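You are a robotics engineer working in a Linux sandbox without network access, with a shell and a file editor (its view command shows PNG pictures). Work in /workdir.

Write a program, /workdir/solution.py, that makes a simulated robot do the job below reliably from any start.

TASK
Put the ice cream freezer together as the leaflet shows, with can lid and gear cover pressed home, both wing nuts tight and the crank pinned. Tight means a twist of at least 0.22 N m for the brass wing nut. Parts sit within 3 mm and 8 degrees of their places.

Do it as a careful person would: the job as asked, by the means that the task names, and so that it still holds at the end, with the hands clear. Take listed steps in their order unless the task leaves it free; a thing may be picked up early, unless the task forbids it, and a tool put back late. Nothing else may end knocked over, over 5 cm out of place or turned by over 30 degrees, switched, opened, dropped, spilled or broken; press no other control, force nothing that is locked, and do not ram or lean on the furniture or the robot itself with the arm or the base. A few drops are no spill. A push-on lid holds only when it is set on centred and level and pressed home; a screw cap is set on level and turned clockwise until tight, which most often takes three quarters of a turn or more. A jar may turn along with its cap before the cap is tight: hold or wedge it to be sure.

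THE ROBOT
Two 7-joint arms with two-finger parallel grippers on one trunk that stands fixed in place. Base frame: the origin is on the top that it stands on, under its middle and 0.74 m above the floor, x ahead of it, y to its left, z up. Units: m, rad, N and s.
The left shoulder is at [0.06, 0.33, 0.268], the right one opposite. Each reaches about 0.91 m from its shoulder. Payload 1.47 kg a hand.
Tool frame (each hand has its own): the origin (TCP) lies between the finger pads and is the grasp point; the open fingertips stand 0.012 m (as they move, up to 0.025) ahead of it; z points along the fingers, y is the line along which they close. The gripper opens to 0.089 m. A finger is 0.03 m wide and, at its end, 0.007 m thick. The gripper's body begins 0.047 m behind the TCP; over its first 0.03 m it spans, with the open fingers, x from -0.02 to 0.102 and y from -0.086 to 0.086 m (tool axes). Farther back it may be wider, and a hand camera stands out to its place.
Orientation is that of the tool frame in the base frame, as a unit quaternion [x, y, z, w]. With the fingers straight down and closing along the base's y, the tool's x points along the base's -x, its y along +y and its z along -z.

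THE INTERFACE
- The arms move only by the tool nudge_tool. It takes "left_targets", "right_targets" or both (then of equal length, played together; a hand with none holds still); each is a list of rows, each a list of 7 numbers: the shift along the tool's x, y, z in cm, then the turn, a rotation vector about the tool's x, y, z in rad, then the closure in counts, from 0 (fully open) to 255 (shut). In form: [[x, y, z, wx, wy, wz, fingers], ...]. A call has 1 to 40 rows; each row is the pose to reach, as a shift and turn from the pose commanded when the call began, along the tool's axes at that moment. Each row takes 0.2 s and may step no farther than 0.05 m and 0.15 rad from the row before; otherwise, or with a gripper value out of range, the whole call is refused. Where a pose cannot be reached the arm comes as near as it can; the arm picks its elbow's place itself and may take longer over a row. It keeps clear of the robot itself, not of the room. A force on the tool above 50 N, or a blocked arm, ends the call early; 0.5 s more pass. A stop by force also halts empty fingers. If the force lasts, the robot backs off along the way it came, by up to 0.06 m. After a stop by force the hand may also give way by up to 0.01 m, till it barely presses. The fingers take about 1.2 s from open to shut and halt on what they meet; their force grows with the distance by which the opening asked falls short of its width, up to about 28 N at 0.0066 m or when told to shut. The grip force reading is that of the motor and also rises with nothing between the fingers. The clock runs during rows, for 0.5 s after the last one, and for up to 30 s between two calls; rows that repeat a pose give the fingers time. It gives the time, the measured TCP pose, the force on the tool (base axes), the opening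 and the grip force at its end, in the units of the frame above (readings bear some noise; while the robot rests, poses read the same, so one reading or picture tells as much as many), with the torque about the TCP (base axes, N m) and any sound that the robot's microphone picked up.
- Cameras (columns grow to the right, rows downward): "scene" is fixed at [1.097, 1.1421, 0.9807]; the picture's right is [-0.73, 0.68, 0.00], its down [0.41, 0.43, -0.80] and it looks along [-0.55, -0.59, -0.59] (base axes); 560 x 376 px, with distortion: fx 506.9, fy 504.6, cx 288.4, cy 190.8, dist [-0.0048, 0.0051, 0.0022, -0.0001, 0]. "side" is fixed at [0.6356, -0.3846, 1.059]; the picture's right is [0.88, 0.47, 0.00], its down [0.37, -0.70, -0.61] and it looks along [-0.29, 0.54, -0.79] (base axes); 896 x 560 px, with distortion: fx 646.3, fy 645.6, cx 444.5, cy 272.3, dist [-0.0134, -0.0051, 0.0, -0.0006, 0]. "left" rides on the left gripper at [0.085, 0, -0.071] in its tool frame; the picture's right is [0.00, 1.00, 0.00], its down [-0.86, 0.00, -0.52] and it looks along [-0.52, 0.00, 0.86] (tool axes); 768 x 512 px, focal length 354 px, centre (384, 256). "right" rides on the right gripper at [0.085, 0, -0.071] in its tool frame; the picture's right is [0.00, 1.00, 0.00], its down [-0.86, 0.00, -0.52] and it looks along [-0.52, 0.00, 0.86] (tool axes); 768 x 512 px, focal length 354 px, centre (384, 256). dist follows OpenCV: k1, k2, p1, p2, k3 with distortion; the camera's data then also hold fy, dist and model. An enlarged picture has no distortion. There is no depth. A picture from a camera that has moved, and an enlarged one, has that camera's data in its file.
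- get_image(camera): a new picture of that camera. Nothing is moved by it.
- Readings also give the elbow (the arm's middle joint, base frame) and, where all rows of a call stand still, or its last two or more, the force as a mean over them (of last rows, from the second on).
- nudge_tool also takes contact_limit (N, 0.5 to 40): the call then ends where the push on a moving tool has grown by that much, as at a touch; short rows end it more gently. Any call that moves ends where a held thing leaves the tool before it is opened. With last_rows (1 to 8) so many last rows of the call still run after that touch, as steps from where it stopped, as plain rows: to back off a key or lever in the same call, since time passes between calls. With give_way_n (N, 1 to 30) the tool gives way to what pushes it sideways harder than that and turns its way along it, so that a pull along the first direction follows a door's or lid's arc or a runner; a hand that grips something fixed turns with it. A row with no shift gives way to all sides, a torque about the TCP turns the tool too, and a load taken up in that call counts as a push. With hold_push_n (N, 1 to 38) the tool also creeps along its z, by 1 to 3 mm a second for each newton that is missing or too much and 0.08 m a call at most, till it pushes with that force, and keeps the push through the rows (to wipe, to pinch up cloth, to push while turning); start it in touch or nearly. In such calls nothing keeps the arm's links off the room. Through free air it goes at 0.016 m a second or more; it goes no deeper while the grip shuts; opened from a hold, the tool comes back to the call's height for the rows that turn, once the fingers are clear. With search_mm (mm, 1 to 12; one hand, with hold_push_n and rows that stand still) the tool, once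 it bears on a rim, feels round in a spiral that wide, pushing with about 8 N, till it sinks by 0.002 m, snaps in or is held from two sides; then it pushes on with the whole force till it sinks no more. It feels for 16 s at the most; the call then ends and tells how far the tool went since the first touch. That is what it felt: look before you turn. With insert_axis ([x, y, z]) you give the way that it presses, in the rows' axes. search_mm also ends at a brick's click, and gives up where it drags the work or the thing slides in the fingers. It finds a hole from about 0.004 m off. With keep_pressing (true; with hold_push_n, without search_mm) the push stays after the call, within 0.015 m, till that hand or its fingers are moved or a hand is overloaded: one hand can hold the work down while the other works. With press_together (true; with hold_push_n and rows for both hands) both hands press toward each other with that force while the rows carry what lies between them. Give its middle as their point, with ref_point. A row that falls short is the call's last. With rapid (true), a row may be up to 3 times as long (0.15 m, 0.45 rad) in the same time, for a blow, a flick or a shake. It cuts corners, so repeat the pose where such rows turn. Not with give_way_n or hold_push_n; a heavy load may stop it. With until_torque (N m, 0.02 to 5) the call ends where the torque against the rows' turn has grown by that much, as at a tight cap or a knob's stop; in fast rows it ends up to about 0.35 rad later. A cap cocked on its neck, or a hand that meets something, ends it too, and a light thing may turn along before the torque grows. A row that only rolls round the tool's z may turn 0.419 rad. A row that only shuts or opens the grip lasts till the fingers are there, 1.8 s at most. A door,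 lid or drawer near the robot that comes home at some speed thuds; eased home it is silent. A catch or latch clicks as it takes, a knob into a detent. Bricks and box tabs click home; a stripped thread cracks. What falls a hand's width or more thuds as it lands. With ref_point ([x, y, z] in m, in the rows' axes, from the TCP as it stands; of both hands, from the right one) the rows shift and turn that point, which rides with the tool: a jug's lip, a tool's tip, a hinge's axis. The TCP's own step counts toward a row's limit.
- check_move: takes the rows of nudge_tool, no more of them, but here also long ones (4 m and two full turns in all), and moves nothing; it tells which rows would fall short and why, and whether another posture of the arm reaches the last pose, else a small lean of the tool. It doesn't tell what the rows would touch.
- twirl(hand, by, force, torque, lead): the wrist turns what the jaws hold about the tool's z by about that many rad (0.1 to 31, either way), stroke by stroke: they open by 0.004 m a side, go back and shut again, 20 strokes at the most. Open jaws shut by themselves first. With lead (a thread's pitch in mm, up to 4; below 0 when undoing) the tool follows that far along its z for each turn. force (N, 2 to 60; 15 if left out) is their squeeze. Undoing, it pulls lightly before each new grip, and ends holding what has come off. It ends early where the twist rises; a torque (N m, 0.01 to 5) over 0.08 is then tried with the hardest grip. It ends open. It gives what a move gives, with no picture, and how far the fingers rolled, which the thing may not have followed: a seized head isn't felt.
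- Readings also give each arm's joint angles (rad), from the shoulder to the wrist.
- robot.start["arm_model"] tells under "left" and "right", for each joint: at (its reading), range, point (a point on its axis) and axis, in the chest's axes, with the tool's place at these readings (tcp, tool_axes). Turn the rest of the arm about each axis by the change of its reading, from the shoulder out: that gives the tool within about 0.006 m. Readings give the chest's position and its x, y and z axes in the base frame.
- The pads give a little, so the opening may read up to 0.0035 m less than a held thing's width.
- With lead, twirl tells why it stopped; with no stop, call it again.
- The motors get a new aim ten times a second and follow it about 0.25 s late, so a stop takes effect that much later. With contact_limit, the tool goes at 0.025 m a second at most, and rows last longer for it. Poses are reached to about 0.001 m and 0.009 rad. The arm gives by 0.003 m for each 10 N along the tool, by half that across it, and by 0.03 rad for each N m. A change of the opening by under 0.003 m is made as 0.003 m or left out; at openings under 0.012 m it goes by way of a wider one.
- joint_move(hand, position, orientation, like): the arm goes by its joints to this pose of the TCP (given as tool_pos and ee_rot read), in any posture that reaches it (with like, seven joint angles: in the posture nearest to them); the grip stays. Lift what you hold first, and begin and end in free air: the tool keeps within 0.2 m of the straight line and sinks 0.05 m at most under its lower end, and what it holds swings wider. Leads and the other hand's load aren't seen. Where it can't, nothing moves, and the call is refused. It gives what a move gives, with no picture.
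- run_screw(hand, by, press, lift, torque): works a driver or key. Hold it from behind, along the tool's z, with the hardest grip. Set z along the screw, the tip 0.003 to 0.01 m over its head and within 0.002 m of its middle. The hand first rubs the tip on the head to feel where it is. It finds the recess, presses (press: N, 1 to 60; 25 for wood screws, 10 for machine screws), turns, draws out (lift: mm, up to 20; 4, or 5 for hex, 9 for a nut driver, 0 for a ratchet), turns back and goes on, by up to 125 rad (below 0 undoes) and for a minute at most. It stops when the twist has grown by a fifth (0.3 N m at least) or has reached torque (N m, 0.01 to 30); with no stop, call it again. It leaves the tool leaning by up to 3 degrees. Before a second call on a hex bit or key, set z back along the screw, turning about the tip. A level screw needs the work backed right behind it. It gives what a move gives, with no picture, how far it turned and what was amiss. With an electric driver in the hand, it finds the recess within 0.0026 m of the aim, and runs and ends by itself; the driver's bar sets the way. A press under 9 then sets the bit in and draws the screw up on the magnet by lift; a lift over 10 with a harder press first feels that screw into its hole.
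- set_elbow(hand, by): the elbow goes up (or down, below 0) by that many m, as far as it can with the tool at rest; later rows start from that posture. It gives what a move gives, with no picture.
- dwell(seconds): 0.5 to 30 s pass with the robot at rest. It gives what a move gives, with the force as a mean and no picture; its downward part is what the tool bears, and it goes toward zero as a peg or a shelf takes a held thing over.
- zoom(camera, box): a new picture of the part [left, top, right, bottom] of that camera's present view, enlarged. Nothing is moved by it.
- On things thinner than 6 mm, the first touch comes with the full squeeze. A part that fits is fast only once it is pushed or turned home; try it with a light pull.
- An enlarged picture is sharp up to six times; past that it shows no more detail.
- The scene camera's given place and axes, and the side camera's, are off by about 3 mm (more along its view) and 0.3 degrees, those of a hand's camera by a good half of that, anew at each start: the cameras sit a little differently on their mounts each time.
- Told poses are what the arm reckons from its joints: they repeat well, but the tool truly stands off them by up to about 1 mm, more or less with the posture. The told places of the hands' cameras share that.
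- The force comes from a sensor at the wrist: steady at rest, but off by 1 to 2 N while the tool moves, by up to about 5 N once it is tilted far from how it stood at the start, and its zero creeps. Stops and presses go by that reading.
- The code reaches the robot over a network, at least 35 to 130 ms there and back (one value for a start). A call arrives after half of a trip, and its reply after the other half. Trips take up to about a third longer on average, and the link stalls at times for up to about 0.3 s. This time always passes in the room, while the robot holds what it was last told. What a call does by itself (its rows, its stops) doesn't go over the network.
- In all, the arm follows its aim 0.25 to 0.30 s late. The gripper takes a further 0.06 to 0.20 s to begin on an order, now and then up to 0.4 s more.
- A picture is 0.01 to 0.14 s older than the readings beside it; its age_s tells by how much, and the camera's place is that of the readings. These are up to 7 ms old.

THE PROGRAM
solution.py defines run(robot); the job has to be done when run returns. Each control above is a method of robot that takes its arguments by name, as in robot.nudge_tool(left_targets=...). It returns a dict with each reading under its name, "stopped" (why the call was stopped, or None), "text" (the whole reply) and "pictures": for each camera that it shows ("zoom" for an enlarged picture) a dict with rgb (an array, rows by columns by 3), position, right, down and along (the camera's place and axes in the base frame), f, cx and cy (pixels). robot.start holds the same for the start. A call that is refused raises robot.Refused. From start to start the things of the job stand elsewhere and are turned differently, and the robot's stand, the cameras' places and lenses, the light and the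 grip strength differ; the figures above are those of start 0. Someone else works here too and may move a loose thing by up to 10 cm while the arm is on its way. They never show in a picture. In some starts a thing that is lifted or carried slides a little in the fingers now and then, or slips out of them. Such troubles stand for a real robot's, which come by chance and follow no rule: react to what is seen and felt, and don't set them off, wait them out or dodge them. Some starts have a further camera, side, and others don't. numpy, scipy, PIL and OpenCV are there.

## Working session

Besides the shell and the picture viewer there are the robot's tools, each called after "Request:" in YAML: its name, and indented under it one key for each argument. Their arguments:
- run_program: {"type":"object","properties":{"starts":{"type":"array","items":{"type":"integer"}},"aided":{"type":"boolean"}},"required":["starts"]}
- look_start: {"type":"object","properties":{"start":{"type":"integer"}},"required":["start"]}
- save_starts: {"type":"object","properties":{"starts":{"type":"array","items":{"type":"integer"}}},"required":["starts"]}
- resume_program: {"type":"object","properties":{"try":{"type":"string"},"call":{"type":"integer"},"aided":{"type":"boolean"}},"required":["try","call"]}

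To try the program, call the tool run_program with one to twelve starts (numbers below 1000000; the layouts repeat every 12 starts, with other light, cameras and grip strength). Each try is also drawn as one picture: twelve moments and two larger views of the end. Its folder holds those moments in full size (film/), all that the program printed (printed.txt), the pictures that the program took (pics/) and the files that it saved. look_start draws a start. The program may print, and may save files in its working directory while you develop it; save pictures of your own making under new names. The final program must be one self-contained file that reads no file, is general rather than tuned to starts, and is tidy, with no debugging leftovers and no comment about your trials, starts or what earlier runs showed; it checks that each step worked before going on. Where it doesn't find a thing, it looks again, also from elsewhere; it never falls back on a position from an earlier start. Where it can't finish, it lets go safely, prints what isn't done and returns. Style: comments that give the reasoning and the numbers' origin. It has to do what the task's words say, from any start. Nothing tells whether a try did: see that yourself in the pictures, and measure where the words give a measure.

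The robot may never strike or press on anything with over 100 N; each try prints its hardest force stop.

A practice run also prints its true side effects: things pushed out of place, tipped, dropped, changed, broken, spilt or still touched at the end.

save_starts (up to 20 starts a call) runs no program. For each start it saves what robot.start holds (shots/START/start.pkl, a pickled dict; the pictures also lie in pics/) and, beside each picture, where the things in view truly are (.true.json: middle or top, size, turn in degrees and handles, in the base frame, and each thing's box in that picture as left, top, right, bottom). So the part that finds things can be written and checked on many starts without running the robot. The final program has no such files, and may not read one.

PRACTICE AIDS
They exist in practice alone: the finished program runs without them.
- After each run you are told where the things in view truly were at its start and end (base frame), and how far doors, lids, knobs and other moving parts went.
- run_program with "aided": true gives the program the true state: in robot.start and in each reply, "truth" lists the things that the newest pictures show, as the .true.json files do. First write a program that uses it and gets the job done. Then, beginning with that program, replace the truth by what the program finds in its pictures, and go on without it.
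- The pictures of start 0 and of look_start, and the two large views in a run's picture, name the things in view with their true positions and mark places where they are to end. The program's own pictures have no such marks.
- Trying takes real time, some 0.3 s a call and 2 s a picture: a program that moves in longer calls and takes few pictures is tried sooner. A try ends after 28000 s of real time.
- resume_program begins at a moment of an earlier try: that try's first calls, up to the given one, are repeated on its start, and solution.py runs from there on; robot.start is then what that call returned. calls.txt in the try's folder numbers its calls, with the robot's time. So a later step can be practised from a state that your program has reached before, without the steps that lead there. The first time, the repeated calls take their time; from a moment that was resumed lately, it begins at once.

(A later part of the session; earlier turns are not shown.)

```bash
cd /workdir && ls && wc -l src/* && cat src/h_job.py
```

```text
__pycache__
build.py
dev
go.sh
last.sh
lg.sh
pics
res.sh
runs
shots
solution.py
src
start0
sum.sh
   205 src/a_geom.py
    55 src/b_shapes.py
   209 src/c_vision.py
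   215 src/c_wsearch.py
   345 src/d_arm.py
   210 src/e_hand.py
   214 src/f_parts.py
   194 src/g_plan.py
   376 src/h_job.py
   250 src/i_work.py
   268 src/j_fit.py
  2541 total


# ---------------------------------------------------------------------------
# The job
# ---------------------------------------------------------------------------

# Points on the table and camera places from which each hand sees its half of the reachable table.
LOOKOUTS = {'right': [((.33, -.1), (.4, -.17, .55)), ((.15, .1), (.24, .05, .55)), ((.38, .2), (.45, .15, .58))],
            'left': [((.45, .42), (.45, .42, .52)), ((.22, .62), (.28, .64, .5))]}


class Job:
    def __init__(self, robot):
        self.robot, self.state = robot, robot.start
        self.moved = False                  # whether the last call moved an arm
        self.snaps = 0                      # how many push fits were heard to go home
        self.places = {}                    # the poses of the things
        self.lost = {}                      # the last poses of things that have to be looked for
        self.assembly = ['tub']             # the tub and what is fitted to it
        self.failures = []                  # arms with the tool poses at which something went wrong
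        self.table = None                   # its four sides
        self.walls = [(EX, -.14)]           # until they are known, nothing low goes far behind the feet
        self.home = self.stand = None       # where the tub was found, and where it stands for the work
        self.arms = self.left, self.right = Arm(self, 'left'), Arm(self, 'right')
        self.left.other, self.right.other = self.right, self.left

    def call(self, name, **arguments):
        try:
            reply = getattr(self.robot, name)(**arguments)
        except self.robot.Refused as refusal:
            raise NoWay(f'the robot refuses a call: {refusal}') from None
        if 'left_tool_pos' in reply:
            self.state = reply
        self.moved = name in ('joint_move', 'nudge_tool')
        self.snaps += any(row.startswith('heard') and 'snap' in row for row in reply['text'].splitlines())
        return reply

    # -- what is known of the scene ----------------------------------------

    def note(self, name, T):
        """Note a thing's pose. What is fitted together moves along, level."""
        if name in self.assembly and name in self.places:
            before = self.places[name]
            step = np.r_[T[:3, 3] - before[:3, 3], rotvec(T @ inv(before)) * EZ]
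            for other in self.assembly:
                self.places[other] = displaced(self.places[other], step, before[:3, 3])
        # A round part that has fallen over is reckoned with its x side up, as its grips are.
        if PARTS[name].twins is ROUND and abs(T[2, 2]) < .9:
            T = T @ turn(EZ * math.atan2(T[2, 1], T[2, 0]))
        self.places[name] = T

    def note_table(self, table):
        """The table stands in a corner of the railing, with its back and its left end against it."""
        feet = np.array([arm.chain.foot for arm in self.arms])
        # Its sides are measured to 0.015 m, but none can be under an arm's foot.
        self.walls = [(side[:3], min(side[3] + .015, (feet @ side[:3]).min() - .07)) for side in table[[0, 3]]]
        self.table = table

    def inward(self, name, points):
        """For a part at points, the shifts that leave it 0.05 m of table on all sides to roll on."""
        return np.clip(SHAPES[name].radius + .05 - inside(self.table, points), 0, None) @ self.table[:, :3]

    def openness(self, name, points):
        """How good points on the table are for a part to wait at: clear of things and in easy reach (-9: not at all)."""
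        things = np.concatenate([apply(T, SHAPES[other].cloud()[0][::5]) for other, T in self.places.items()
                                 if other != name] + [TRUNK[:5, :3]]) * (1, 1, 0)
        free = cKDTree(things).query(points)[0] - SHAPES[name].radius
        reach = np.min([norm(points - arm.chain.foot) for arm in self.arms], 0)
        merit = np.minimum(free, .1) - .5 * np.clip(np.abs(reach - .38) - .08, 0, 1)
        return np.where((free > .02) & (reach > .2) & (norm(self.inward(name, points)) == 0), merit, -9)

    def spots(self, name, near, count=5):
        """The best open spots near a point."""
        grid = np.mgrid[-.2:.9:.02, -.6:.9:.02, 0:1].reshape(3, -1).T
        merit = self.openness(name, grid) - .12 * norm(grid - near)
        spots = []
        while len(spots) < count and merit.max() > -9:
            spots.append(grid[merit.argmax()])
            merit[norm(grid - spots[-1]) < .12] = -9
        return spots

    def off_seat(self, name, T):
        """How far a part at T is before its seat along its way in, how far beside that way, and how far askew."""
        part = PARTS[name]
        T, middle = inv(self.places[part.base]) @ T, SHAPES[name].middle
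        off, way = apply(T, middle) - apply(part.seats[0], middle), unit(part.way_in)
        askew = norm(rotvec(T)) if len(part.seats) == 1 else math.acos(np.clip(T[2, 2], -1, 1))
        return off @ way, norm(np.cross(off, way)), askew

    def seated(self, name):
        """Whether a part sits in its place. Fully in, it has a mm of play; the rest is for the measure's errors."""
        short, beside, askew = self.off_seat(name, self.places[name])
        return abs(short) < .0025 and beside < .0035 and askew < 6 * DEG

    def way_out(self, name, T):
        """The shift that frees a part at T: up from the table, or back out of its seat."""
        part = PARTS[name]
        if part.base in self.places:
            short, beside, _ = self.off_seat(name, T)
            if beside < .02 and -.01 < short < norm(part.way_in):
                return self.places[part.base][:3, :3] @ (part.way_in - short * unit(part.way_in))
        return .04 * EZ

    def choose_rests(self, swing=0.0):
        """Waiting postures: upper arm upright, hand high on the arm's own side.

        The shoulders bulge on one side. The left one's bulge points off the tub; swing turns them further.
        """
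        for arm in self.arms:
            mirror = arm.chain.mirror
            out = heading(self.table[0, :3]) - mirror * 60 * DEG if arm is self.left else -30 * DEG
            shoulder = heading(self.places['tub'][:3, 3] - arm.chain.foot) - 10 * DEG if arm is self.left else out
            for angle in (shoulder, shoulder + swing):
                rest = np.array([mirror * angle, -.15, mirror * (out - angle), 1.6, 0, 1.5, 0])
                if angle == shoulder or (abs(rest[2]) < 2.9 and arm.room().arm_gap(rest[None])[0] > .005):
                    arm.rest = rest

    def park(self, arm):
        if np.abs(arm.joints - arm.rest).max() > .15:
            arm.travel(arm.rest)

    # -- finding things ----------------------------------------------------

    def fixed_views(self):
        """Enlarged quarters of the fixed cameras' pictures; unlike the whole ones they are undistorted."""
        views = []
        for camera in sorted(set(self.robot.start['pictures']) - {'left', 'right'}):
            height, width = self.robot.start['pictures'][camera]['rgb'].shape[:2]
            for u, v in ((0, 0), (.45, 0), (0, .45), (.45, .45)):
                window = [int(x) for x in (u * width, v * height, (u + .55) * width, (v + .55) * height)]
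                view = View(self.call('zoom', camera=camera, box=window)['pictures']['zoom'])
                # From over a metre away, 3 mm and 0.3 degrees put things some 8 mm off.
                view.robot, view.trust = np.r_[TRUNK, self.left.body(), self.right.body()], .2
                views.append(view)
        return views

    def face(self, arm, point, eye):
        """Bring the hand's camera to eye, looking at point; returns whether the arm can get there."""
        along = unit(np.subtract(point, eye))
        camera = move(*eye) @ turn(np.cross(-EZ, along) / np.sinc(math.acos(-along[2]) / math.pi)) @ turn(EX * math.pi)
        room = arm.room() if arm.held else arm.room().holding(OPEN)
        tools = [camera @ roll @ inv(arm.mount) for roll in turns(8)]
        found = [room.postures([tool], arm.joints) for tool in tools if room.hand_gap([tool])[0] > .03]
        for _, posture, _ in sorted(filter(None, found), key=FIRST)[:2]:
            with contextlib.suppress(NoWay):
                arm.travel(posture)
                if not arm.held and arm.width < OPEN - .003:
                    arm.jaws(OPEN)
                return True
        return False

    def look_round(self, arm):
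        return [arm.picture() for point, eye in LOOKOUTS[arm.side] if self.face(arm, (*point, 0), eye)]

    def candidates(self, name, views, low=(-.2, -.6), high=(.9, .9), level=0.0, doubt=1.0):
        """Where the views show a thing that rests at the height level, the likeliest pose first.

        With a doubt under 1, finds pass that only a closer look can settle.
        """
        shape, part = SHAPES[name], PARTS[name]
        own = (self.assembly if name in self.assembly else [name]) + [arm.held for arm in self.arms]
        things = [(SHAPES[other], T) for other, T in self.places.items() if other not in own]
        taken = [apply(T, other.middle) for other, T in things if other.radius < .07] + [9 * EZ]
        rests = [*part.rests, *part.shaky] if name in self.lost else part.rests
        rests = [move(z=self.places[name][2, 3])] if name in self.assembly[1:] else rests
        shift, rated, unmasked = max(shape.radius / 22, .004), [], views
        views, spread = [view.among(things) for view in views], (shift, shift, .001, .01, .01, .08)
        if level:                           # what has fallen onto the tub lies on rims and brackets of several heights
            rests, spread = perches(name, level), (shift, shift, .007, .12, .12, .08)
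        # The leaflet stands before the white railing, from which only its print tells it.
        table, check = (self.table, printed) if name == 'leaflet' else (None, painted)
        for score, T in search(shape, rests, part.twins, unmasked if level else views, low, high, table):
            if score > doubt * LEAST[name] and norm(apply(T, shape.middle) - taken).min() > .02:
                some = clearest(shape, T, views, 3)
                T, quality = fit(shape, T, some, spread, count=120)
                paint = max(check(shape, T, some), check(shape, T, views))      # glare may bleach the nearest
                if some and quality.mean() > .25 and (paint > .45 * doubt or name == 'block'):
                    rated.append((score / 2 + quality.mean() + paint, T))
        poses = [T for _, T in sorted(rated, key=FIRST, reverse=True)]
        if name == 'tub':                   # only its pad tells its two ways round apart
            pad = Shape(('steel', PAD))
            poses = [max((T @ twin for twin in turns(2)), key=lambda T: painted(pad, T, views)) for T in poses]
        return poses

    def detect(self, name, views, *area, **options):
        """Search the views for a thing and note its place; returns whether it was found."""
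        for T in self.candidates(name, views, *area, **options):
            self.note(name, T)
            return True
        return False

    def survey(self):
        """Find the things, and draw the tub away from the left arm before that arm stirs."""
        for arm in self.arms:
            arm.calibrate()
        views = self.fixed_views() + [arm.picture() for arm in self.arms] + self.look_round(self.right)
        self.note_table(table_sides(views))
        for name in LEAST:
            self.detect(name, views)
        if 'tub' not in self.places:
            self.find('tub')
        views = [view.among([(SHAPES['tub'], self.places['tub'])]) for view in views]
        self.home, self.stand = self.places['tub'], self.tub_move()
        self.slide_tub([self.right])
        self.choose_rests()
        self.park(self.right)
        views += self.look_round(self.left)
        self.note_table(table_sides(views))
        # With all views the search is made afresh; a first find stays only if its place is left over.
        first, self.places = self.places, {'tub': self.places['tub']}
        for name in list(LEAST)[1:]:
            self.detect(name, views)
        for name, T in first.items():
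            if name not in self.places and all(norm(T[:3, 3] - U[:3, 3]) > .025 for U in self.places.values()):
                self.places[name] = T
        self.lost = {name: None for name in ORDER if name not in self.places}

    def find(self, name):
        """Look for a thing in its seat if it was over that, round its last place, then all over the table."""
        last = self.lost.get(name)
        near = last is not None and (self.find_in_seat(name, last) or self.find_near(name, last))
        if not near and not self.find_anywhere(name):
            raise Impasse(f'the {name} is not to be seen')
        self.lost.pop(name, None)

    def find_lost(self, *names):
        for name in [name for name in self.lost if name in names]:
            self.find(name)

    def landmark(self):
        """The thing that best tells where the freezer stands: the frame hides much of the tub."""
        return 'frame' if 'frame' in self.assembly else 'tub'

    def by_distance(self, point):
        return sorted(self.arms, key=lambda arm: norm(arm.pose[:3, 3] - point))

    def over_tub(self, T):
        """Whether something at T is where it may touch the tub's top or fall onto it."""
        return T[2, 3] > .02 and norm(T[:2, 3] - self.places['tub'][:2, 3]) < .2

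    def find_in_seat(self, name, last):
        part = PARTS[name]
        if name in self.assembly:
            return self.examine(name, [last])
        if part.base not in self.assembly or not self.over_tub(last):
            return False
        seats = part.seats[:max(len(part.seats) // len(part.twins), 1)]
        return self.examine(name, [self.places[part.base] @ move(*unit(part.way_in) * short) @ T
                                   for T in seats for short in (0, min(part.entry, .008))])

    def find_near(self, name, last):
        """Look from more and more sides; what is moved by a hand or falls mostly stays within 0.2 m."""
        middle, views = apply(last, SHAPES[name].middle) * (1, 1, 0), []
        levels = [0, RIM] if name not in self.assembly and self.over_tub(last) else [0]
        height = .36 + (RIM if name in self.assembly else SHAPES[name].middle[2] + levels[-1] / 2)
        for arm in self.by_distance(middle):
            self.park(arm.other)
            for side in (0, -EX, -EY, EX, EY):
                if self.face(arm, middle, middle + .13 * side + height * EZ):
                    views.append(arm.picture())
                    for level in levels if len(views) > 1 else ():
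                        found = self.candidates(name, views[-3:], middle - .2, middle + .2, level)
                        if found and self.examine(name, found[:1]):
                            return True
        return False

    def find_anywhere(self, name):
        views = self.fixed_views()
        for arm in self.arms:
            self.park(arm.other)
            views += self.look_round(arm)
        tried = []
        for T in self.candidates(name, views, doubt=.7):
            if len(tried) < 4 and all(norm(T[:3, 3] - U[:3, 3]) > SHAPES[name].radius for U in tried):
                if self.examine(name, [T]):
                    return True
                tried.append(T)
        return False

    def close_views(self, name, T):
        """An arm and its two close views of a thing at T, from different sides."""
        shape = SHAPES[name]
        middle = apply(T, shape.middle)
        open_side = heading(middle - self.places.get('tub', T)[:3, 3])
        for arm in self.by_distance(middle):
            self.park(arm.other)
            views = []
            for side in (30, -30, 90, -90, 150, -150):
                eye = middle + (.17 + 1.2 * shape.radius) * unit(.45 * turn(EZ * (open_side + side * DEG))[:3, 0] + EZ)
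                if len(views) < 2 and self.face(arm, middle, eye):
                    views.append(self.snap(arm, apply(T, shape.corners), .025))
            if views:
                break
        return arm, views

    def examine(self, name, guesses):
        """Look closely whether a thing lies as one of the guesses has it, and note how; returns whether it does."""
        arm, views = self.close_views(name, guesses[0])
        if views and name not in self.assembly and abs(lowest(name, guesses[0])) < .003:
            middle = apply(guesses[0], SHAPES[name].middle)
            guesses = guesses + self.candidates(name, [view for view, _ in views], middle - .025, middle + .025)[:1]
        T, quality = max((self.refine(arm, name, T, views, .003) for T in guesses), key=lambda found: found[1])
        if quality > max(proof(name), .4):
            self.note(name, T)
        return quality > max(proof(name), .4)

    # -- making room -------------------------------------------------------

    def slide_tub(self, arms):
        """Slide the tub by its rim to where it should stand for the work."""
        for _ in range(3):
            now = self.places['tub']
            planner = Planner(self, 'tub')
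            both = [[planner.take(arm, grip, T) for T in (now, self.stand)] for arm in arms for grip in planner.part.grips]
            visit = best(a._replace(cost=a.cost + b.cost) for a, b in both if a and b)
            if visit is None or np.allclose(now, self.stand, atol=.005):
                return
            try:
                arm = visit.arm
                if arm.other in arms:
                    self.park(arm.other)
                self.fetch('tub', visit)
                arm.glide(self.stand @ inv(arm.hold), step=.004, spin=.03, contact_limit=25)
                self.release(arm, visit.grip.spare)
                self.locate(arm, self.landmark(), .005)
                return
            except Trouble as trouble:
                self.recover(trouble)
                self.find_lost(*self.assembly)
                if norm(self.places['tub'][:3, 3] - now[:3, 3]) > .05:      # then it was not the robot's doing
                    self.home, self.stand = self.places['tub'], self.tub_move()

    def mind_tub(self):
        """The light tub creeps under the work; slide it back before it is out of place."""
        off, crept = inv(self.home) @ self.places['tub'], inv(self.stand) @ self.places['tub']
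        if (norm(off[:3, 3]) > .046 or norm(rotvec(off)) > 25 * DEG) and norm(crept[:3, 3]) < .05:
            self.slide_tub(self.arms)

    def tub_move(self):
        """Where the tub should stand so that the shoulders and a turning hand clear its studs.

        The shoulder's bulge sweeps 0.135 m round the foot at a wing nut's height, and the wings
        add 0.024 m. The move stays within the 0.05 m and 30 degrees that count as in place.
        """
        tub, feet = self.places['tub'], np.array([arm.chain.foot for arm in self.arms])
        others = {name: apply(T, SHAPES[name].cloud()[0]) for name, T in self.places.items() if name != 'tub'}
        points = np.concatenate([*others.values(), [9 * EX]])
        # The tub's wall widens by 1 in 15 from a radius of 0.083 m.
        walls = .083 + points[:, 2] / 15
        handles = np.array([apply(T, PARTS[name].grips[0].pose[:3, 3] if name == 'dasher' else SHAPES[name].middle)
                            for name, T in self.places.items() if name in ORDER] + [9 * EX])

        def rate(step, spin):
            T = move(*step) @ tub @ turn(EZ * spin)
            gaps = [(norm((points - tub[:3, 3] - share * step)[:, :2]) - walls).min() for share in (0, .5, 1)]
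            ends = apply(T, [(-.106, 0, 0), (.106, 0, 0), (0, .14, 0)])
            tight = np.clip((.168, .168, .19) - norm(ends[:, None] - feet).min(1), 0, 1).sum()
            crowded = np.clip(.17 - norm((handles - T[:3, 3])[:, :2]), 0, 1)
            effort = .05 * norm(step) + .01 * abs(spin) + .008 * bool(norm(step) or spin)
            return tight + 6 * crowded @ crowded + effort + (min(gaps) < min(.008, gaps[0])), T

        rated = [rate(size * T[:3, 0], spin * DEG) for size in (0, .015, .03, .04) for T in turns(18 if size else 1)
                 for spin in (0, -10, 10, -20, 20)]
        goals = [T for cost, T in sorted(rated, key=FIRST)[:30] if cost < 1]
        return next((T for T in goals if self.nuts_in_reach(T)), goals[0])

    def nuts_in_reach(self, tub):
        """Whether a hand could turn each of the nuts, were the tub at that pose."""
        trial = copy.copy(self)
        trial.places = {name: T for name, T in self.places.items() if name not in ORDER}
        trial.places.update(tub=tub, frame=tub @ PARTS['frame'].seats[0])
        trial.arms = trial.left, trial.right = copy.copy(self.left), copy.copy(self.right)
        for arm, other in zip(trial.arms, trial.arms[::-1]):
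            arm.job, arm.other = trial, other
        trial.choose_rests()
        return all(any(Planner(trial, name).seat(arm, PARTS[name].grips[0]) for arm in trial.arms) for name in NUTS)
```

```bash
cd /workdir && cat src/i_work.py src/j_fit.py
```

```text
    # -- measuring ---------------------------------------------------------

    def measure(self, arm, name, guess, views, spread, **options):
        """Fit a standing thing's shape to views (each with the tool's pose); returns its pose and the fit's quality."""
        views = [view.among(arm.things(tool, name)) for view, tool in views]
        T, quality = fit(SHAPES[name], guess, views, spread, **options)
        return T, quality.max(initial=0)

    def snap(self, arm, points, rim=.006):
        """A view for measuring, with the tool's pose. After a move the arm settles by another half mm."""
        if self.moved:
            self.call('dwell', seconds=.5)
        return arm.picture(points, rim), arm.pose

    def refine(self, arm, name, guess, views, shift):
        """Measure a thing that may be off by shift; returns its pose and the fit's quality."""
        if abs(lowest(name, guess)) < .003:
            guess = resting(name, guess)[0]
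        spin = 1e-4 if PARTS[name].twins is ROUND and guess[2, 2] > .9 else .06
        T, quality = self.measure(arm, name, guess, views, (shift, shift, .0007, .01, .01, spin))
        # The arm may misjudge its height, and a loose part may have rocked over or lean on something.
        if quality < (.45 if name in self.assembly else .6):
            tilt = .01 if name in self.assembly else .17
            other, better = self.measure(arm, name, guess, views, (shift, shift, .003, tilt, tilt, 2 * spin))
            if better > quality + .12:
                return other, better
        return T, quality

    def locate(self, arm, name, shift=.003):
        """Measure a standing thing from where the hand is."""
        view = self.snap(arm, apply(self.places[name], SHAPES[name].corners), .003 + 3 * shift)
        T, quality = self.refine(arm, name, self.places[name], [view], shift)
        if quality < proof(name):
            raise Lost(name)
        self.note(name, T)

    def inspect(self, arm):
        """Measure how the held part sits between the fingers; returns whether it could be made out."""
        name, shape, tool, pads = arm.held, SHAPES[arm.held], arm.pose, .01 * EZ
        # It can swing about the pads, and slide between them along its weight or against a push.
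        y = tool[:3, 1]
        across = unit(np.cross(y, EZ + .01 * tool[:3, 2]))
        axes = np.c_[across, y, np.cross(across, y)]

        def rate(hold, view, slide, swing, doubt):
            spread = max(slide / 4, .0006), .0005, slide, .02, swing, .02
            T, quality = fit(shape, tool @ hold, [view.among(arm.things(tool, name))], spread,
                             axes=axes, pivot=apply(inv(hold), pads))
            return quality[0] - doubt, inv(tool) @ T

        # Most often it has hardly stirred; a slide or a swing has to earn belief by a better fit.
        view = arm.picture(apply(tool @ arm.hold, shape.corners))
        rated = [rate(arm.hold, view, .0006, .015, 0), rate(arm.hold, view, .004, .08, .06)]
        if max(rated, key=FIRST)[0] < .42:
            view = arm.picture()
            for swung in sorted(np.arange(-1.6, 1.61, .16), key=abs):
                rated.append(rate(displaced(arm.hold, np.r_[0, 0, 0, swung * EY], pads), view, .004, .08, .1))
                if rated[-1][0] > .45:
                    break
            rated.append(rate(max(rated, key=FIRST)[1], view, .003, .05, .08))
        quality, hold = max(rated, key=FIRST)
        if quality > .25:
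            arm.hold = hold
        return quality > .25

    def check_hold(self, arm):
        """Look at the held part, and give up the plan for it if it has swung or cannot be made out."""
        before = arm.hold
        if not self.inspect(arm) and arm.grip.final:
            arm.grip = replace(arm.grip, final=False)
            raise Trouble(f'the {arm.held} cannot be made out in the hand')
        if norm(rotvec(inv(before) @ arm.hold)) > 10 * DEG:
            arm.swings += 1
            raise Trouble(f'the {arm.held} has swung in the fingers')

    def vantages(self, arm, name, marks):
        """Two poses near the tool's from which the camera sees the marks well, and from different sides."""
        start, room = arm.aim, arm.room()
        points = np.concatenate(marks)
        options = []
        for tilt in (0, -.5, .5):           # a hand that leans far has to be righted for the look
            if tilt and max(option[0] for option in options) > .15:
                break
            for shift in np.mgrid[-2:3, -2:3, 0:2].reshape(3, -1).T * .04:
                tool = move(*shift) @ start @ turn(EY * tilt)
                view = arm.view(tool)
                seen = view.sees(points, arm.things(tool, None))
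                rays = points - view.eye
                options.append((np.mean(seen * np.minimum(.13 / norm(rays), 1)) - .3 * norm(shift), unit(rays), tool))
        chosen = []
        for _ in range(2):
            def merit(option):
                apart = norm(np.cross(option[1], chosen[0][1])).mean() if chosen else 1
                return option[0] * min(apart, .5)
            for option in sorted(options, key=merit, reverse=True)[:25]:
                way = [chosen[0][2] if chosen else start, option[2], start]
                if (room.hand_gap(line(way, .015, .1)).min() > min(.008, room.hand_gap([start])[0] - .002)
                        and room.postures([start] + way, arm.joints, arm.joints)):
                    chosen.append(option)
                    break
            if not chosen:
                return [start]
        return [option[2] for option in chosen]

    def sight(self, arm, name, marks, more=()):
        """Measure a fitted thing round its marks with this arm, so that the arm's own errors cancel."""
        start = arm.aim
        groups = [apply(self.places[name], mark) for mark in marks] + list(more)
        views = []
        for tool in self.vantages(arm, name, groups):
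            arm.glide(tool)
            views += [self.snap(arm, group) for group in groups
                      if arm.view(tool).sees(group, arm.things(tool, None)).mean() > .2]
        arm.glide(start)
        spin = 1e-4 if PARTS[name].twins is ROUND else .02
        # The thing may have crept, and the other arm may have seen it some mm higher or lower.
        near, far = (self.measure(arm, name, self.places[name], views, (shift, shift, shift / 2, .003, .003, spin),
                                  pivot=np.concatenate(marks).mean(0)) for shift in (.002, .006))
        T, quality = far if far[1] > near[1] + .05 else near
        if 0 < quality < proof(name):           # out of this hand's view, it is taken as it was last seen
            raise Lost(name)
        self.note(name, T)
        return views

    # -- handling ----------------------------------------------------------

    def close_in(self, name, visit):
        """Bring the open hand round a thing as the visit plans it, with two looks on the way."""
        arm, grip = visit.arm, visit.grip
        relative = inv(unrolled(name, self.places[name])) @ visit.tool
        arm.jaws(grip.width + grip.spare)
        arm.travel(visit.posture)
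        self.locate(arm, name, .005)
        tool, room = unrolled(name, self.places[name]) @ relative, arm.room([name])
        if (norm(np.cross(tool[:3, 1], visit.tool[:3, 1])) > .2 or room.hand_gap([tool], -.002)[0] < 0
                or not room.postures([arm.pose, tool], arm.joints, arm.joints)):
            raise Trouble(f'the {name} lies otherwise than was thought')
        arm.glide(tool @ move(z=-.035))
        self.locate(arm, name)
        tool = lowered(name, self.places[name], grip, unrolled(name, self.places[name]) @ relative)
        arm.glide(tool, step=.004, contact_limit=6)
        if norm(arm.pose[:3, 3] - tool[:3, 3]) > .003:
            raise Trouble(f'the fingers meet something beside the {name}')

    def fetch(self, name, visit):
        """Take a thing in the visit's grip."""
        arm, grip = visit.arm, visit.grip
        self.failures.append((arm, visit.tool))             # until it has worked
        self.close_in(name, visit)
        # Asking for 9 mm less gives the full squeeze, and fingers that miss do not ride up on the thing.
        arm.jaws(grip.width - .009 if grip.width > .025 else 0)
        if not -.0045 < arm.width - grip.width < .003:
            arm.jaws(grip.width + grip.spare)
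            raise Trouble(f'the fingers miss the {name}')
        arm.closure = counts(0)
        arm.held, arm.hold, arm.grip, arm.source = name, inv(arm.pose) @ self.places[name], grip, self.places[name]
        arm.swings = 0
        self.failures.pop()

    def dislodge(self, name):
        """Draw a part that no hand can take as it lies along the table into the open; returns whether it could."""
        way = Planner(self, name).drag()
        if way:
            _, visit, shift = way
            arm = visit.arm
            self.park(arm.other)
            self.failures.append((arm, visit.tool))
            self.close_in(name, visit)
            start = arm.pose
            arm.jaws(0)
            arm.glide(move(*shift + .002 * EZ) @ arm.aim, step=.005, contact_limit=12)
            self.places[name] = arm.pose @ inv(start) @ self.places[name]
            arm.jaws(visit.grip.width + visit.grip.spare)
            arm.glide(arm.aim @ move(z=-BACK), step=.01)
        return bool(way)

    def lift(self, arm):
        arm.glide(move(*self.way_out(arm.held, arm.source)) @ arm.aim, step=.01)
        self.inspect(arm)
        if arm.held == 'dasher' and arm.grip.final:
            self.upend(arm)

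    def upend(self, arm):
        """Stand the dasher on end over the place where it lay, so that it hangs from the fingers on its way."""
        T, room = arm.aim @ arm.hold, arm.room()
        toward, floor = -unit(T[:3, 2] * (1, 1, 0)), lowest('dasher', T)
        for shift in (.09, 0, .18):         # from the hand staying over its place to the foot doing so
            way = [displaced(T, np.r_[shift * (1 - math.cos(angle)) * toward, angle * np.cross(EZ, toward)], arm.aim[:3, 3])
                   for angle in np.linspace(0, math.acos(T[2, 2]), 13)]
            tools = [move(z=floor - lowest('dasher', U)) @ U @ inv(arm.hold) for U in way]
            if room.hand_gap(tools).min() > .008 and room.postures(tools, arm.joints, arm.joints):
                arm.glide(*tools[1:], spin=.08)
                return

    def release(self, arm, spare):
        """Open the fingers by spare and draw them back."""
        self.note(arm.held, arm.pose @ arm.hold)
        arm.held = None
        arm.jaws(arm.grip.width + spare)
        arm.glide(arm.aim @ move(z=-.02), step=.005)
        arm.glide(arm.aim @ move(z=.02 - BACK))

    def sags(self, arm):
        """Whether the hand holds the frame too weakly to keep it level. Other parts come to hang as they are fitted."""
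        return arm.held == 'frame' and arm.swings > 1

    def as_held(self, arm):
        """The grip as it is now. A frame that sags has to go back to the table, which turns it level again."""
        return replace(arm.grip, final=False) if self.sags(arm) else replace(arm.grip, pose=inv(arm.hold), cost=0)

    def lay(self, arm, stop=None):
        """Set the held part down on the table, at the pose stop if it can be done as it is held."""
        name, grip = arm.held, self.as_held(arm)
        planner = Planner(self, name)
        if stop is None or not planner.lay(arm, grip, stop):
            stop = planner.put_by(arm, grip)
        visit = planner.lay(arm, grip, stop)
        goal = visit.tool @ arm.hold
        self.failures.append((arm, visit.tool))             # until it has worked
        arm.travel(visit.posture)
        self.failures.pop()
        if not self.sags(arm):
            self.check_hold(arm)
        # A part that is left tilted gives way at a touch, so feeling for the table would lever it out of the fingers.
        tool, depth = goal @ inv(arm.hold), .003 * (abs(goal[2, 2] - stop[2, 2]) < .02)
        if not arm.glide(move(z=.006) @ tool, step=.005, contact_limit=8)['stopped']:
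            arm.glide(move(z=-depth) @ tool, step=.001, contact_limit=3)
        self.release(arm, grip.spare)
        self.places[name] = stop
        self.locate(arm, name)

    def recover(self, trouble):
        """After a trouble, mark what is lost, and draw the hands back from whatever they are near."""
        print(f'{trouble}; trying again')
        if isinstance(trouble, Lost):
            if trouble.name not in self.assembly:
                self.lost[trouble.name] = self.places.pop(trouble.name)
            if trouble.name in self.assembly or self.over_tub(self.lost[trouble.name]):
                self.lost = {self.landmark(): self.places[self.landmark()], **self.lost}
        for arm in self.arms:
            back = [arm.pose, arm.pose @ move(z=-.05)]
            room = arm.room()
            try:
                if arm.held and room.hand_gap(back[:1])[0] < .008:
                    arm.glide(move(*self.way_out(arm.held, arm.pose @ arm.hold)) @ arm.pose, step=.004, contact_limit=15)
                elif not arm.held and room.hand_gap(back[:1])[0] < .04 and room.hand_gap(back[1:])[0] > 0:
                    arm.glide(back[1], step=.01, contact_limit=15)
            except Lost as loss:
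                self.recover(loss)

    # -- fitting -----------------------------------------------------------

    def line_up(self, arm, visit):
        """Bring the held part before its seat and measure both.

        Returns the seat, the way out of it and how far the dasher's shaft leans off that way.
        """
        part = PARTS[arm.held]
        relative = inv(self.places[part.base]) @ visit.tool @ inv(visit.grip.pose)
        arm.travel(visit.posture)
        self.check_hold(arm)
        views = self.sight(arm, part.base, part.marks, [apply(self.places['dasher'], SHAFT_END)] if part.threaded else [])
        base, lean = self.places[part.base], np.zeros(3)
        seat = base @ relative
        if part.threaded:
            self.places['dasher'], _ = self.measure(arm, 'dasher', self.places['dasher'], views,
                                                    (.0007, .0007, .0005, .012, .012, .02), pivot=0 * EZ)
            lean = (apply(self.places['dasher'], SHAFT_END.mean(0)) - seat[:3, 3]) * (1, 1, 0)
        return seat, base[:3, :3] @ unit(part.way_in), lean

    def insert(self, arm, seat, way, lean):
        """Move the held part into its seat until it touches; returns how far it is short of it."""
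        part = PARTS[arm.held]
        entry = part.entry

        def tool(short):
            # Once the shaft is 5 mm in the hole, the part draws it to the middle.
            return move(*way * short + lean * np.interp(entry - short, (.005, .012), (1, 0))) @ seat @ inv(arm.hold)

        def left():
            return way @ ((arm.pose @ arm.hold)[:3, 3] - seat[:3, 3])

        stopped = arm.glide(tool(entry + .012), step=.005, spin=.06, contact_limit=10)['stopped']
        self.check_hold(arm)
        if stopped:
            return left()
        arm.glide(tool(entry + .004), step=.003, spin=.02)
        shorts = [entry + .004]
        while shorts[-1] > -.006:           # slowly wherever it may touch
            shorts.append(shorts[-1] - (.004 if .022 < shorts[-1] < entry - .018 else .0012))

        rows, felt = [tool(short) for short in shorts], math.inf
        for _ in range(16):
            before = left()
            arm.play(rows, contact_limit=5)
            stuck = left() > before - .0003
            if stuck and part.slack < left() < felt - .002:     # it may be further in than it seems
                self.check_hold(arm)
            if left() < part.slack or (stuck and left() > felt - .002):
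                break
            if stuck:                       # it stands on a rim or jams, so the hand feels round for the way on
                felt = left()
                arm.play([arm.aim] * 3, hold_push_n=7, search_mm=3, insert_axis=(-way @ arm.aim[:3, :3]).tolist())
            # A chamfer has pushed the hand aside; going on from there follows it.
            rows = line([arm.aim, move(*-way * (left() + .004)) @ arm.aim], .0012, 1)
        return left()

    def press(self, arm, snaps):
        """Press a lid or cover home; returns whether it holds. Push fits take up to 35 N."""
        arm.play([arm.aim] * 15, hold_push_n=38)
        if self.snaps == snaps:             # the arm gives 0.3 mm a newton, so this adds some 7 N
            arm.play([arm.aim @ move(z=.002 * k / 4) for k in (1, 2, 3, 4, 4, 4)])
        arm.glide(arm.aim @ move(z=-.001))
        if self.snaps > snaps:
            return True
        # Unheard, it is tried with a pull that is less than the 5 N that may undo it.
        down = arm.pose
        arm.glide(down, step=.002)
        arm.glide(move(z=.004) @ down, step=.0005, contact_limit=3.5)
        holds = arm.force[2] < -3
        arm.glide(down, step=.001)
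        return holds

    def stroke(self, arm, axis, sweep, step, zero):
        """Turn the gripped nut clockwise by sweep about the upright through axis; returns whether it gets tight.

        zero is what the twist reads with no load.
        """
        yaw, easing = heading(arm.aim[:3, 0]), 0

        def turned(angle):
            return displaced(arm.aim, np.r_[0, 0, 0, -angle * EZ], axis)

        # Rows may turn 0.419 rad if they only roll round the tool's z, and else 0.15 rad.
        step = step if arm.aim[2, 2] < -.9999 else min(step, .13)
        for _ in range(60):
            left = sweep - arm.swept(yaw)
            if left < .05 or not .014 < arm.width < .026:       # done, or the 18 mm hub is not between the pads
                break
            if easing:
                # On its seat the twist grows by some 1.2 N m a rad. Small steps keep the tub from turning along.
                arm.play([turned(.035)] * 3)
                if arm.twist - zero > TIGHT:
                    return True
                easing -= arm.twist - zero < .1
            else:
                angles = np.linspace(0, left, int(left / step) + 2)[1:41]
                if arm.play([turned(angle) for angle in angles], hold_push_n=3, until_torque=.1)['stopped']:
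                    easing = 8
                elif angles[-1] == left:
                    break
        return False

    def screw(self, arm, name):
        """Turn a nut down its stud until it is tight, by half turns that begin as the hand stands now."""
        shape, grip = SHAPES[name], PARTS[name].grips[0]
        posture, yaw, offset, zero = arm.joints, heading(arm.aim[:3, 0]), np.zeros(3), arm.twist
        gripped = bool(arm.held)
        if gripped:
            self.places[name], arm.held = arm.pose @ arm.hold, None
        for _ in range(24):                 # it has 8 mm to go, at 0.7 mm a stroke
            nut, skip = self.places[name], 0.0
            axis = nut[:3, 3] + offset
            if not gripped:
                # The fingers close between the wings if these are within 25 degrees of straight.
                skip = (yaw - heading(nut[:3, 0]) + .42) % math.pi - .42
                skip = skip if skip > .42 else 0.0
                tool, goal = move(*axis) @ turn(EZ * yaw) @ grip.pose, posture
                for angle in np.linspace(0, skip, 8):
                    goal = arm.chain.solve(tool @ turn(EZ * angle), goal[None], 8)[0][0]
                # Rows keep the fingers clear of the wings, and the joint move undoes the elbow's drift.
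                arm.play([arm.aim @ turn(EZ * angle) for angle in np.linspace(0, skip - arm.swept(yaw), 10)[1:]])
                arm.swing(arm.joints, goal)
                zero = arm.twist
                arm.jaws(0)
            before, short = arm.pose, self.off_seat(name, nut)[0]
            # A stop takes some three rows to work, so near the seat they are short.
            tight = self.stroke(arm, axis, math.pi - skip, .35 if short > .0025 else .055, zero)
            if tight and short > .004:      # crossed on the thread: half a turn back frees it
                arm.glide(*(between(arm.aim, before, share) for share in (.5, 1)))
                tight = False
            pull = arm.force
            self.places[name] = displaced(nut, np.r_[0, 0, -.0005, rotvec(arm.pose @ inv(before)) * EZ], nut[:3, 3])
            arm.jaws(WINGS_CLEAR)
            # A sideways pull at the stroke's end tells that the true axis lies that way, by some 0.1 mm a newton.
            offset, gripped = np.clip(offset + (pull - arm.force) * (1, 1, 0) * .0001, -.0015, .0015), False
            view = self.snap(arm, apply(self.places[name], shape.corners))
            # Under a hard twist the hub slips in the fingers until the wings meet them.
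            for lag in (0, .45, -.45, .9, 1.35, -.9):
                nut, quality = self.measure(arm, name, self.places[name] @ turn(EZ * lag), [view],
                                            (.0005, .0005, .0012, .005, .005, .25))
                if quality > .45:
                    break
            else:
                raise Lost(name)
            self.places[name] = nut
            if tight:
                arm.glide(arm.aim @ move(z=-BACK))
                return
        raise Trouble(f'the {name} does not get tight')

    def rejoin(self, name):
        """Go on with a nut that is on its stud."""
        grip, planner = PARTS[name].grips[0], Planner(self, name)
        visit = best(planner.seat(arm, grip) for arm in self.arms)
        if visit is None:
            raise Trouble(f'no hand can reach the {name}')
        arm = visit.arm
        self.park(arm.other)
        arm.jaws(WINGS_CLEAR)
        arm.travel(visit.posture)
        self.locate(arm, name)
        tool = move(*self.places[name][:3, 3]) @ turn(EZ * heading(visit.tool[:3, 0])) @ grip.pose
        arm.glide(tool, step=.004, contact_limit=6)
        self.screw(arm, name)

    def mount(self, arm):
        """Fit the held part and let go of it; returns False if it has to be taken anew for that."""
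        name, part = arm.held, PARTS[arm.held]
        for _ in range(3):
            grip = self.as_held(arm)
            visit = grip.final and Planner(self, name).seat(arm, grip)
            if not visit:
                return False
            self.failures.append((arm, visit.tool))         # until it has worked
            seat, way, lean = self.line_up(arm, visit)
            snaps = self.snaps
            short = self.insert(arm, seat, way, lean)
            if short < part.slack and (name not in PRESSED or self.press(arm, snaps)):
                self.failures.pop()
                if name in NUTS:
                    self.screw(arm, name)
                else:
                    self.release(arm, .006)
                return True
            print(f'the {name} does not go home; trying again')
            arm.glide(move(*way * (norm(part.way_in) - short)) @ arm.aim, step=.004)
        return False

    def plan(self, name):
        """How to take a part and where to, if need be with the waiting arm's shoulder turned out of the way."""
        fits = False
        for swing in (0, -70, 90):
            self.choose_rests(swing * DEG)
            planner = Planner(self, name)
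            way, fits = planner.plan(), fits or planner.fits()
            if way:
                return way[1:]
        self.choose_rests()
        if not fits:
            self.slide_tub(self.arms)
            raise Impasse(f'no hand can reach the place of the {name}')
        moved = self.dislodge(name)
        self.lost[name] = self.places.pop(name)             # either way it takes a fresh look
        raise (Trouble if moved else Impasse)(f'no hand can take the {name} to its place as it lies')

    def advance(self, name):
        """Bring a part on by one hop; returns whether it is fitted now."""
        self.find_lost(name, *self.assembly)
        arm, stop = next((arm for arm in self.arms if arm.held), None), None
        if arm is None:
            short, beside, askew = self.off_seat(name, self.places[name])
            if name in NUTS and short < PARTS[name].slack and beside < .003 and askew < 8 * DEG:
                self.rejoin(name)
                return self.seated(name)
            if name not in PRESSED and self.seated(name):
                return True
            take, stop = self.plan(name)
            arm = take.arm
            self.park(arm.other)
            self.fetch(name, take)
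            self.lift(arm)
        self.park(arm.other)
        if stop is not None or not self.mount(arm):
            self.lay(arm, stop)
            return False
        self.locate(arm, name)
        if not self.seated(name):           # one picture tells depth poorly, so two more come before it is taken off again
            for thing in (PARTS[name].base, name):
                self.examine(thing, [self.places[thing]])
        return self.seated(name)

    def install(self, name):
        patience = 24
        while patience > 0:
            patience -= 1
            try:
                if self.advance(name):
                    self.assembly.append(name)
                    return
            except Trouble as trouble:
                patience -= 8 * isinstance(trouble, Impasse)    # so that it is met three times at most
                self.recover(trouble)
        raise Trouble(f'the {name} cannot be fitted')

    def stand_clear(self):
        """Put down what is in a hand, and bring both arms to rest."""
        for arm in self.arms:
            try:
                if arm.held:
                    self.lay(arm)
                self.park(arm)
            except Trouble as trouble:
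                print(trouble)


def run(robot):
    job = Job(robot)
    try:
        job.survey()
        for name in ORDER:
            job.install(name)
            job.mind_tub()
        print('the freezer is put together')
    except Trouble as trouble:
        print(f'{trouble}; not fitted:', ', '.join(name for name in ORDER if name not in job.assembly))
    job.stand_clear()
```

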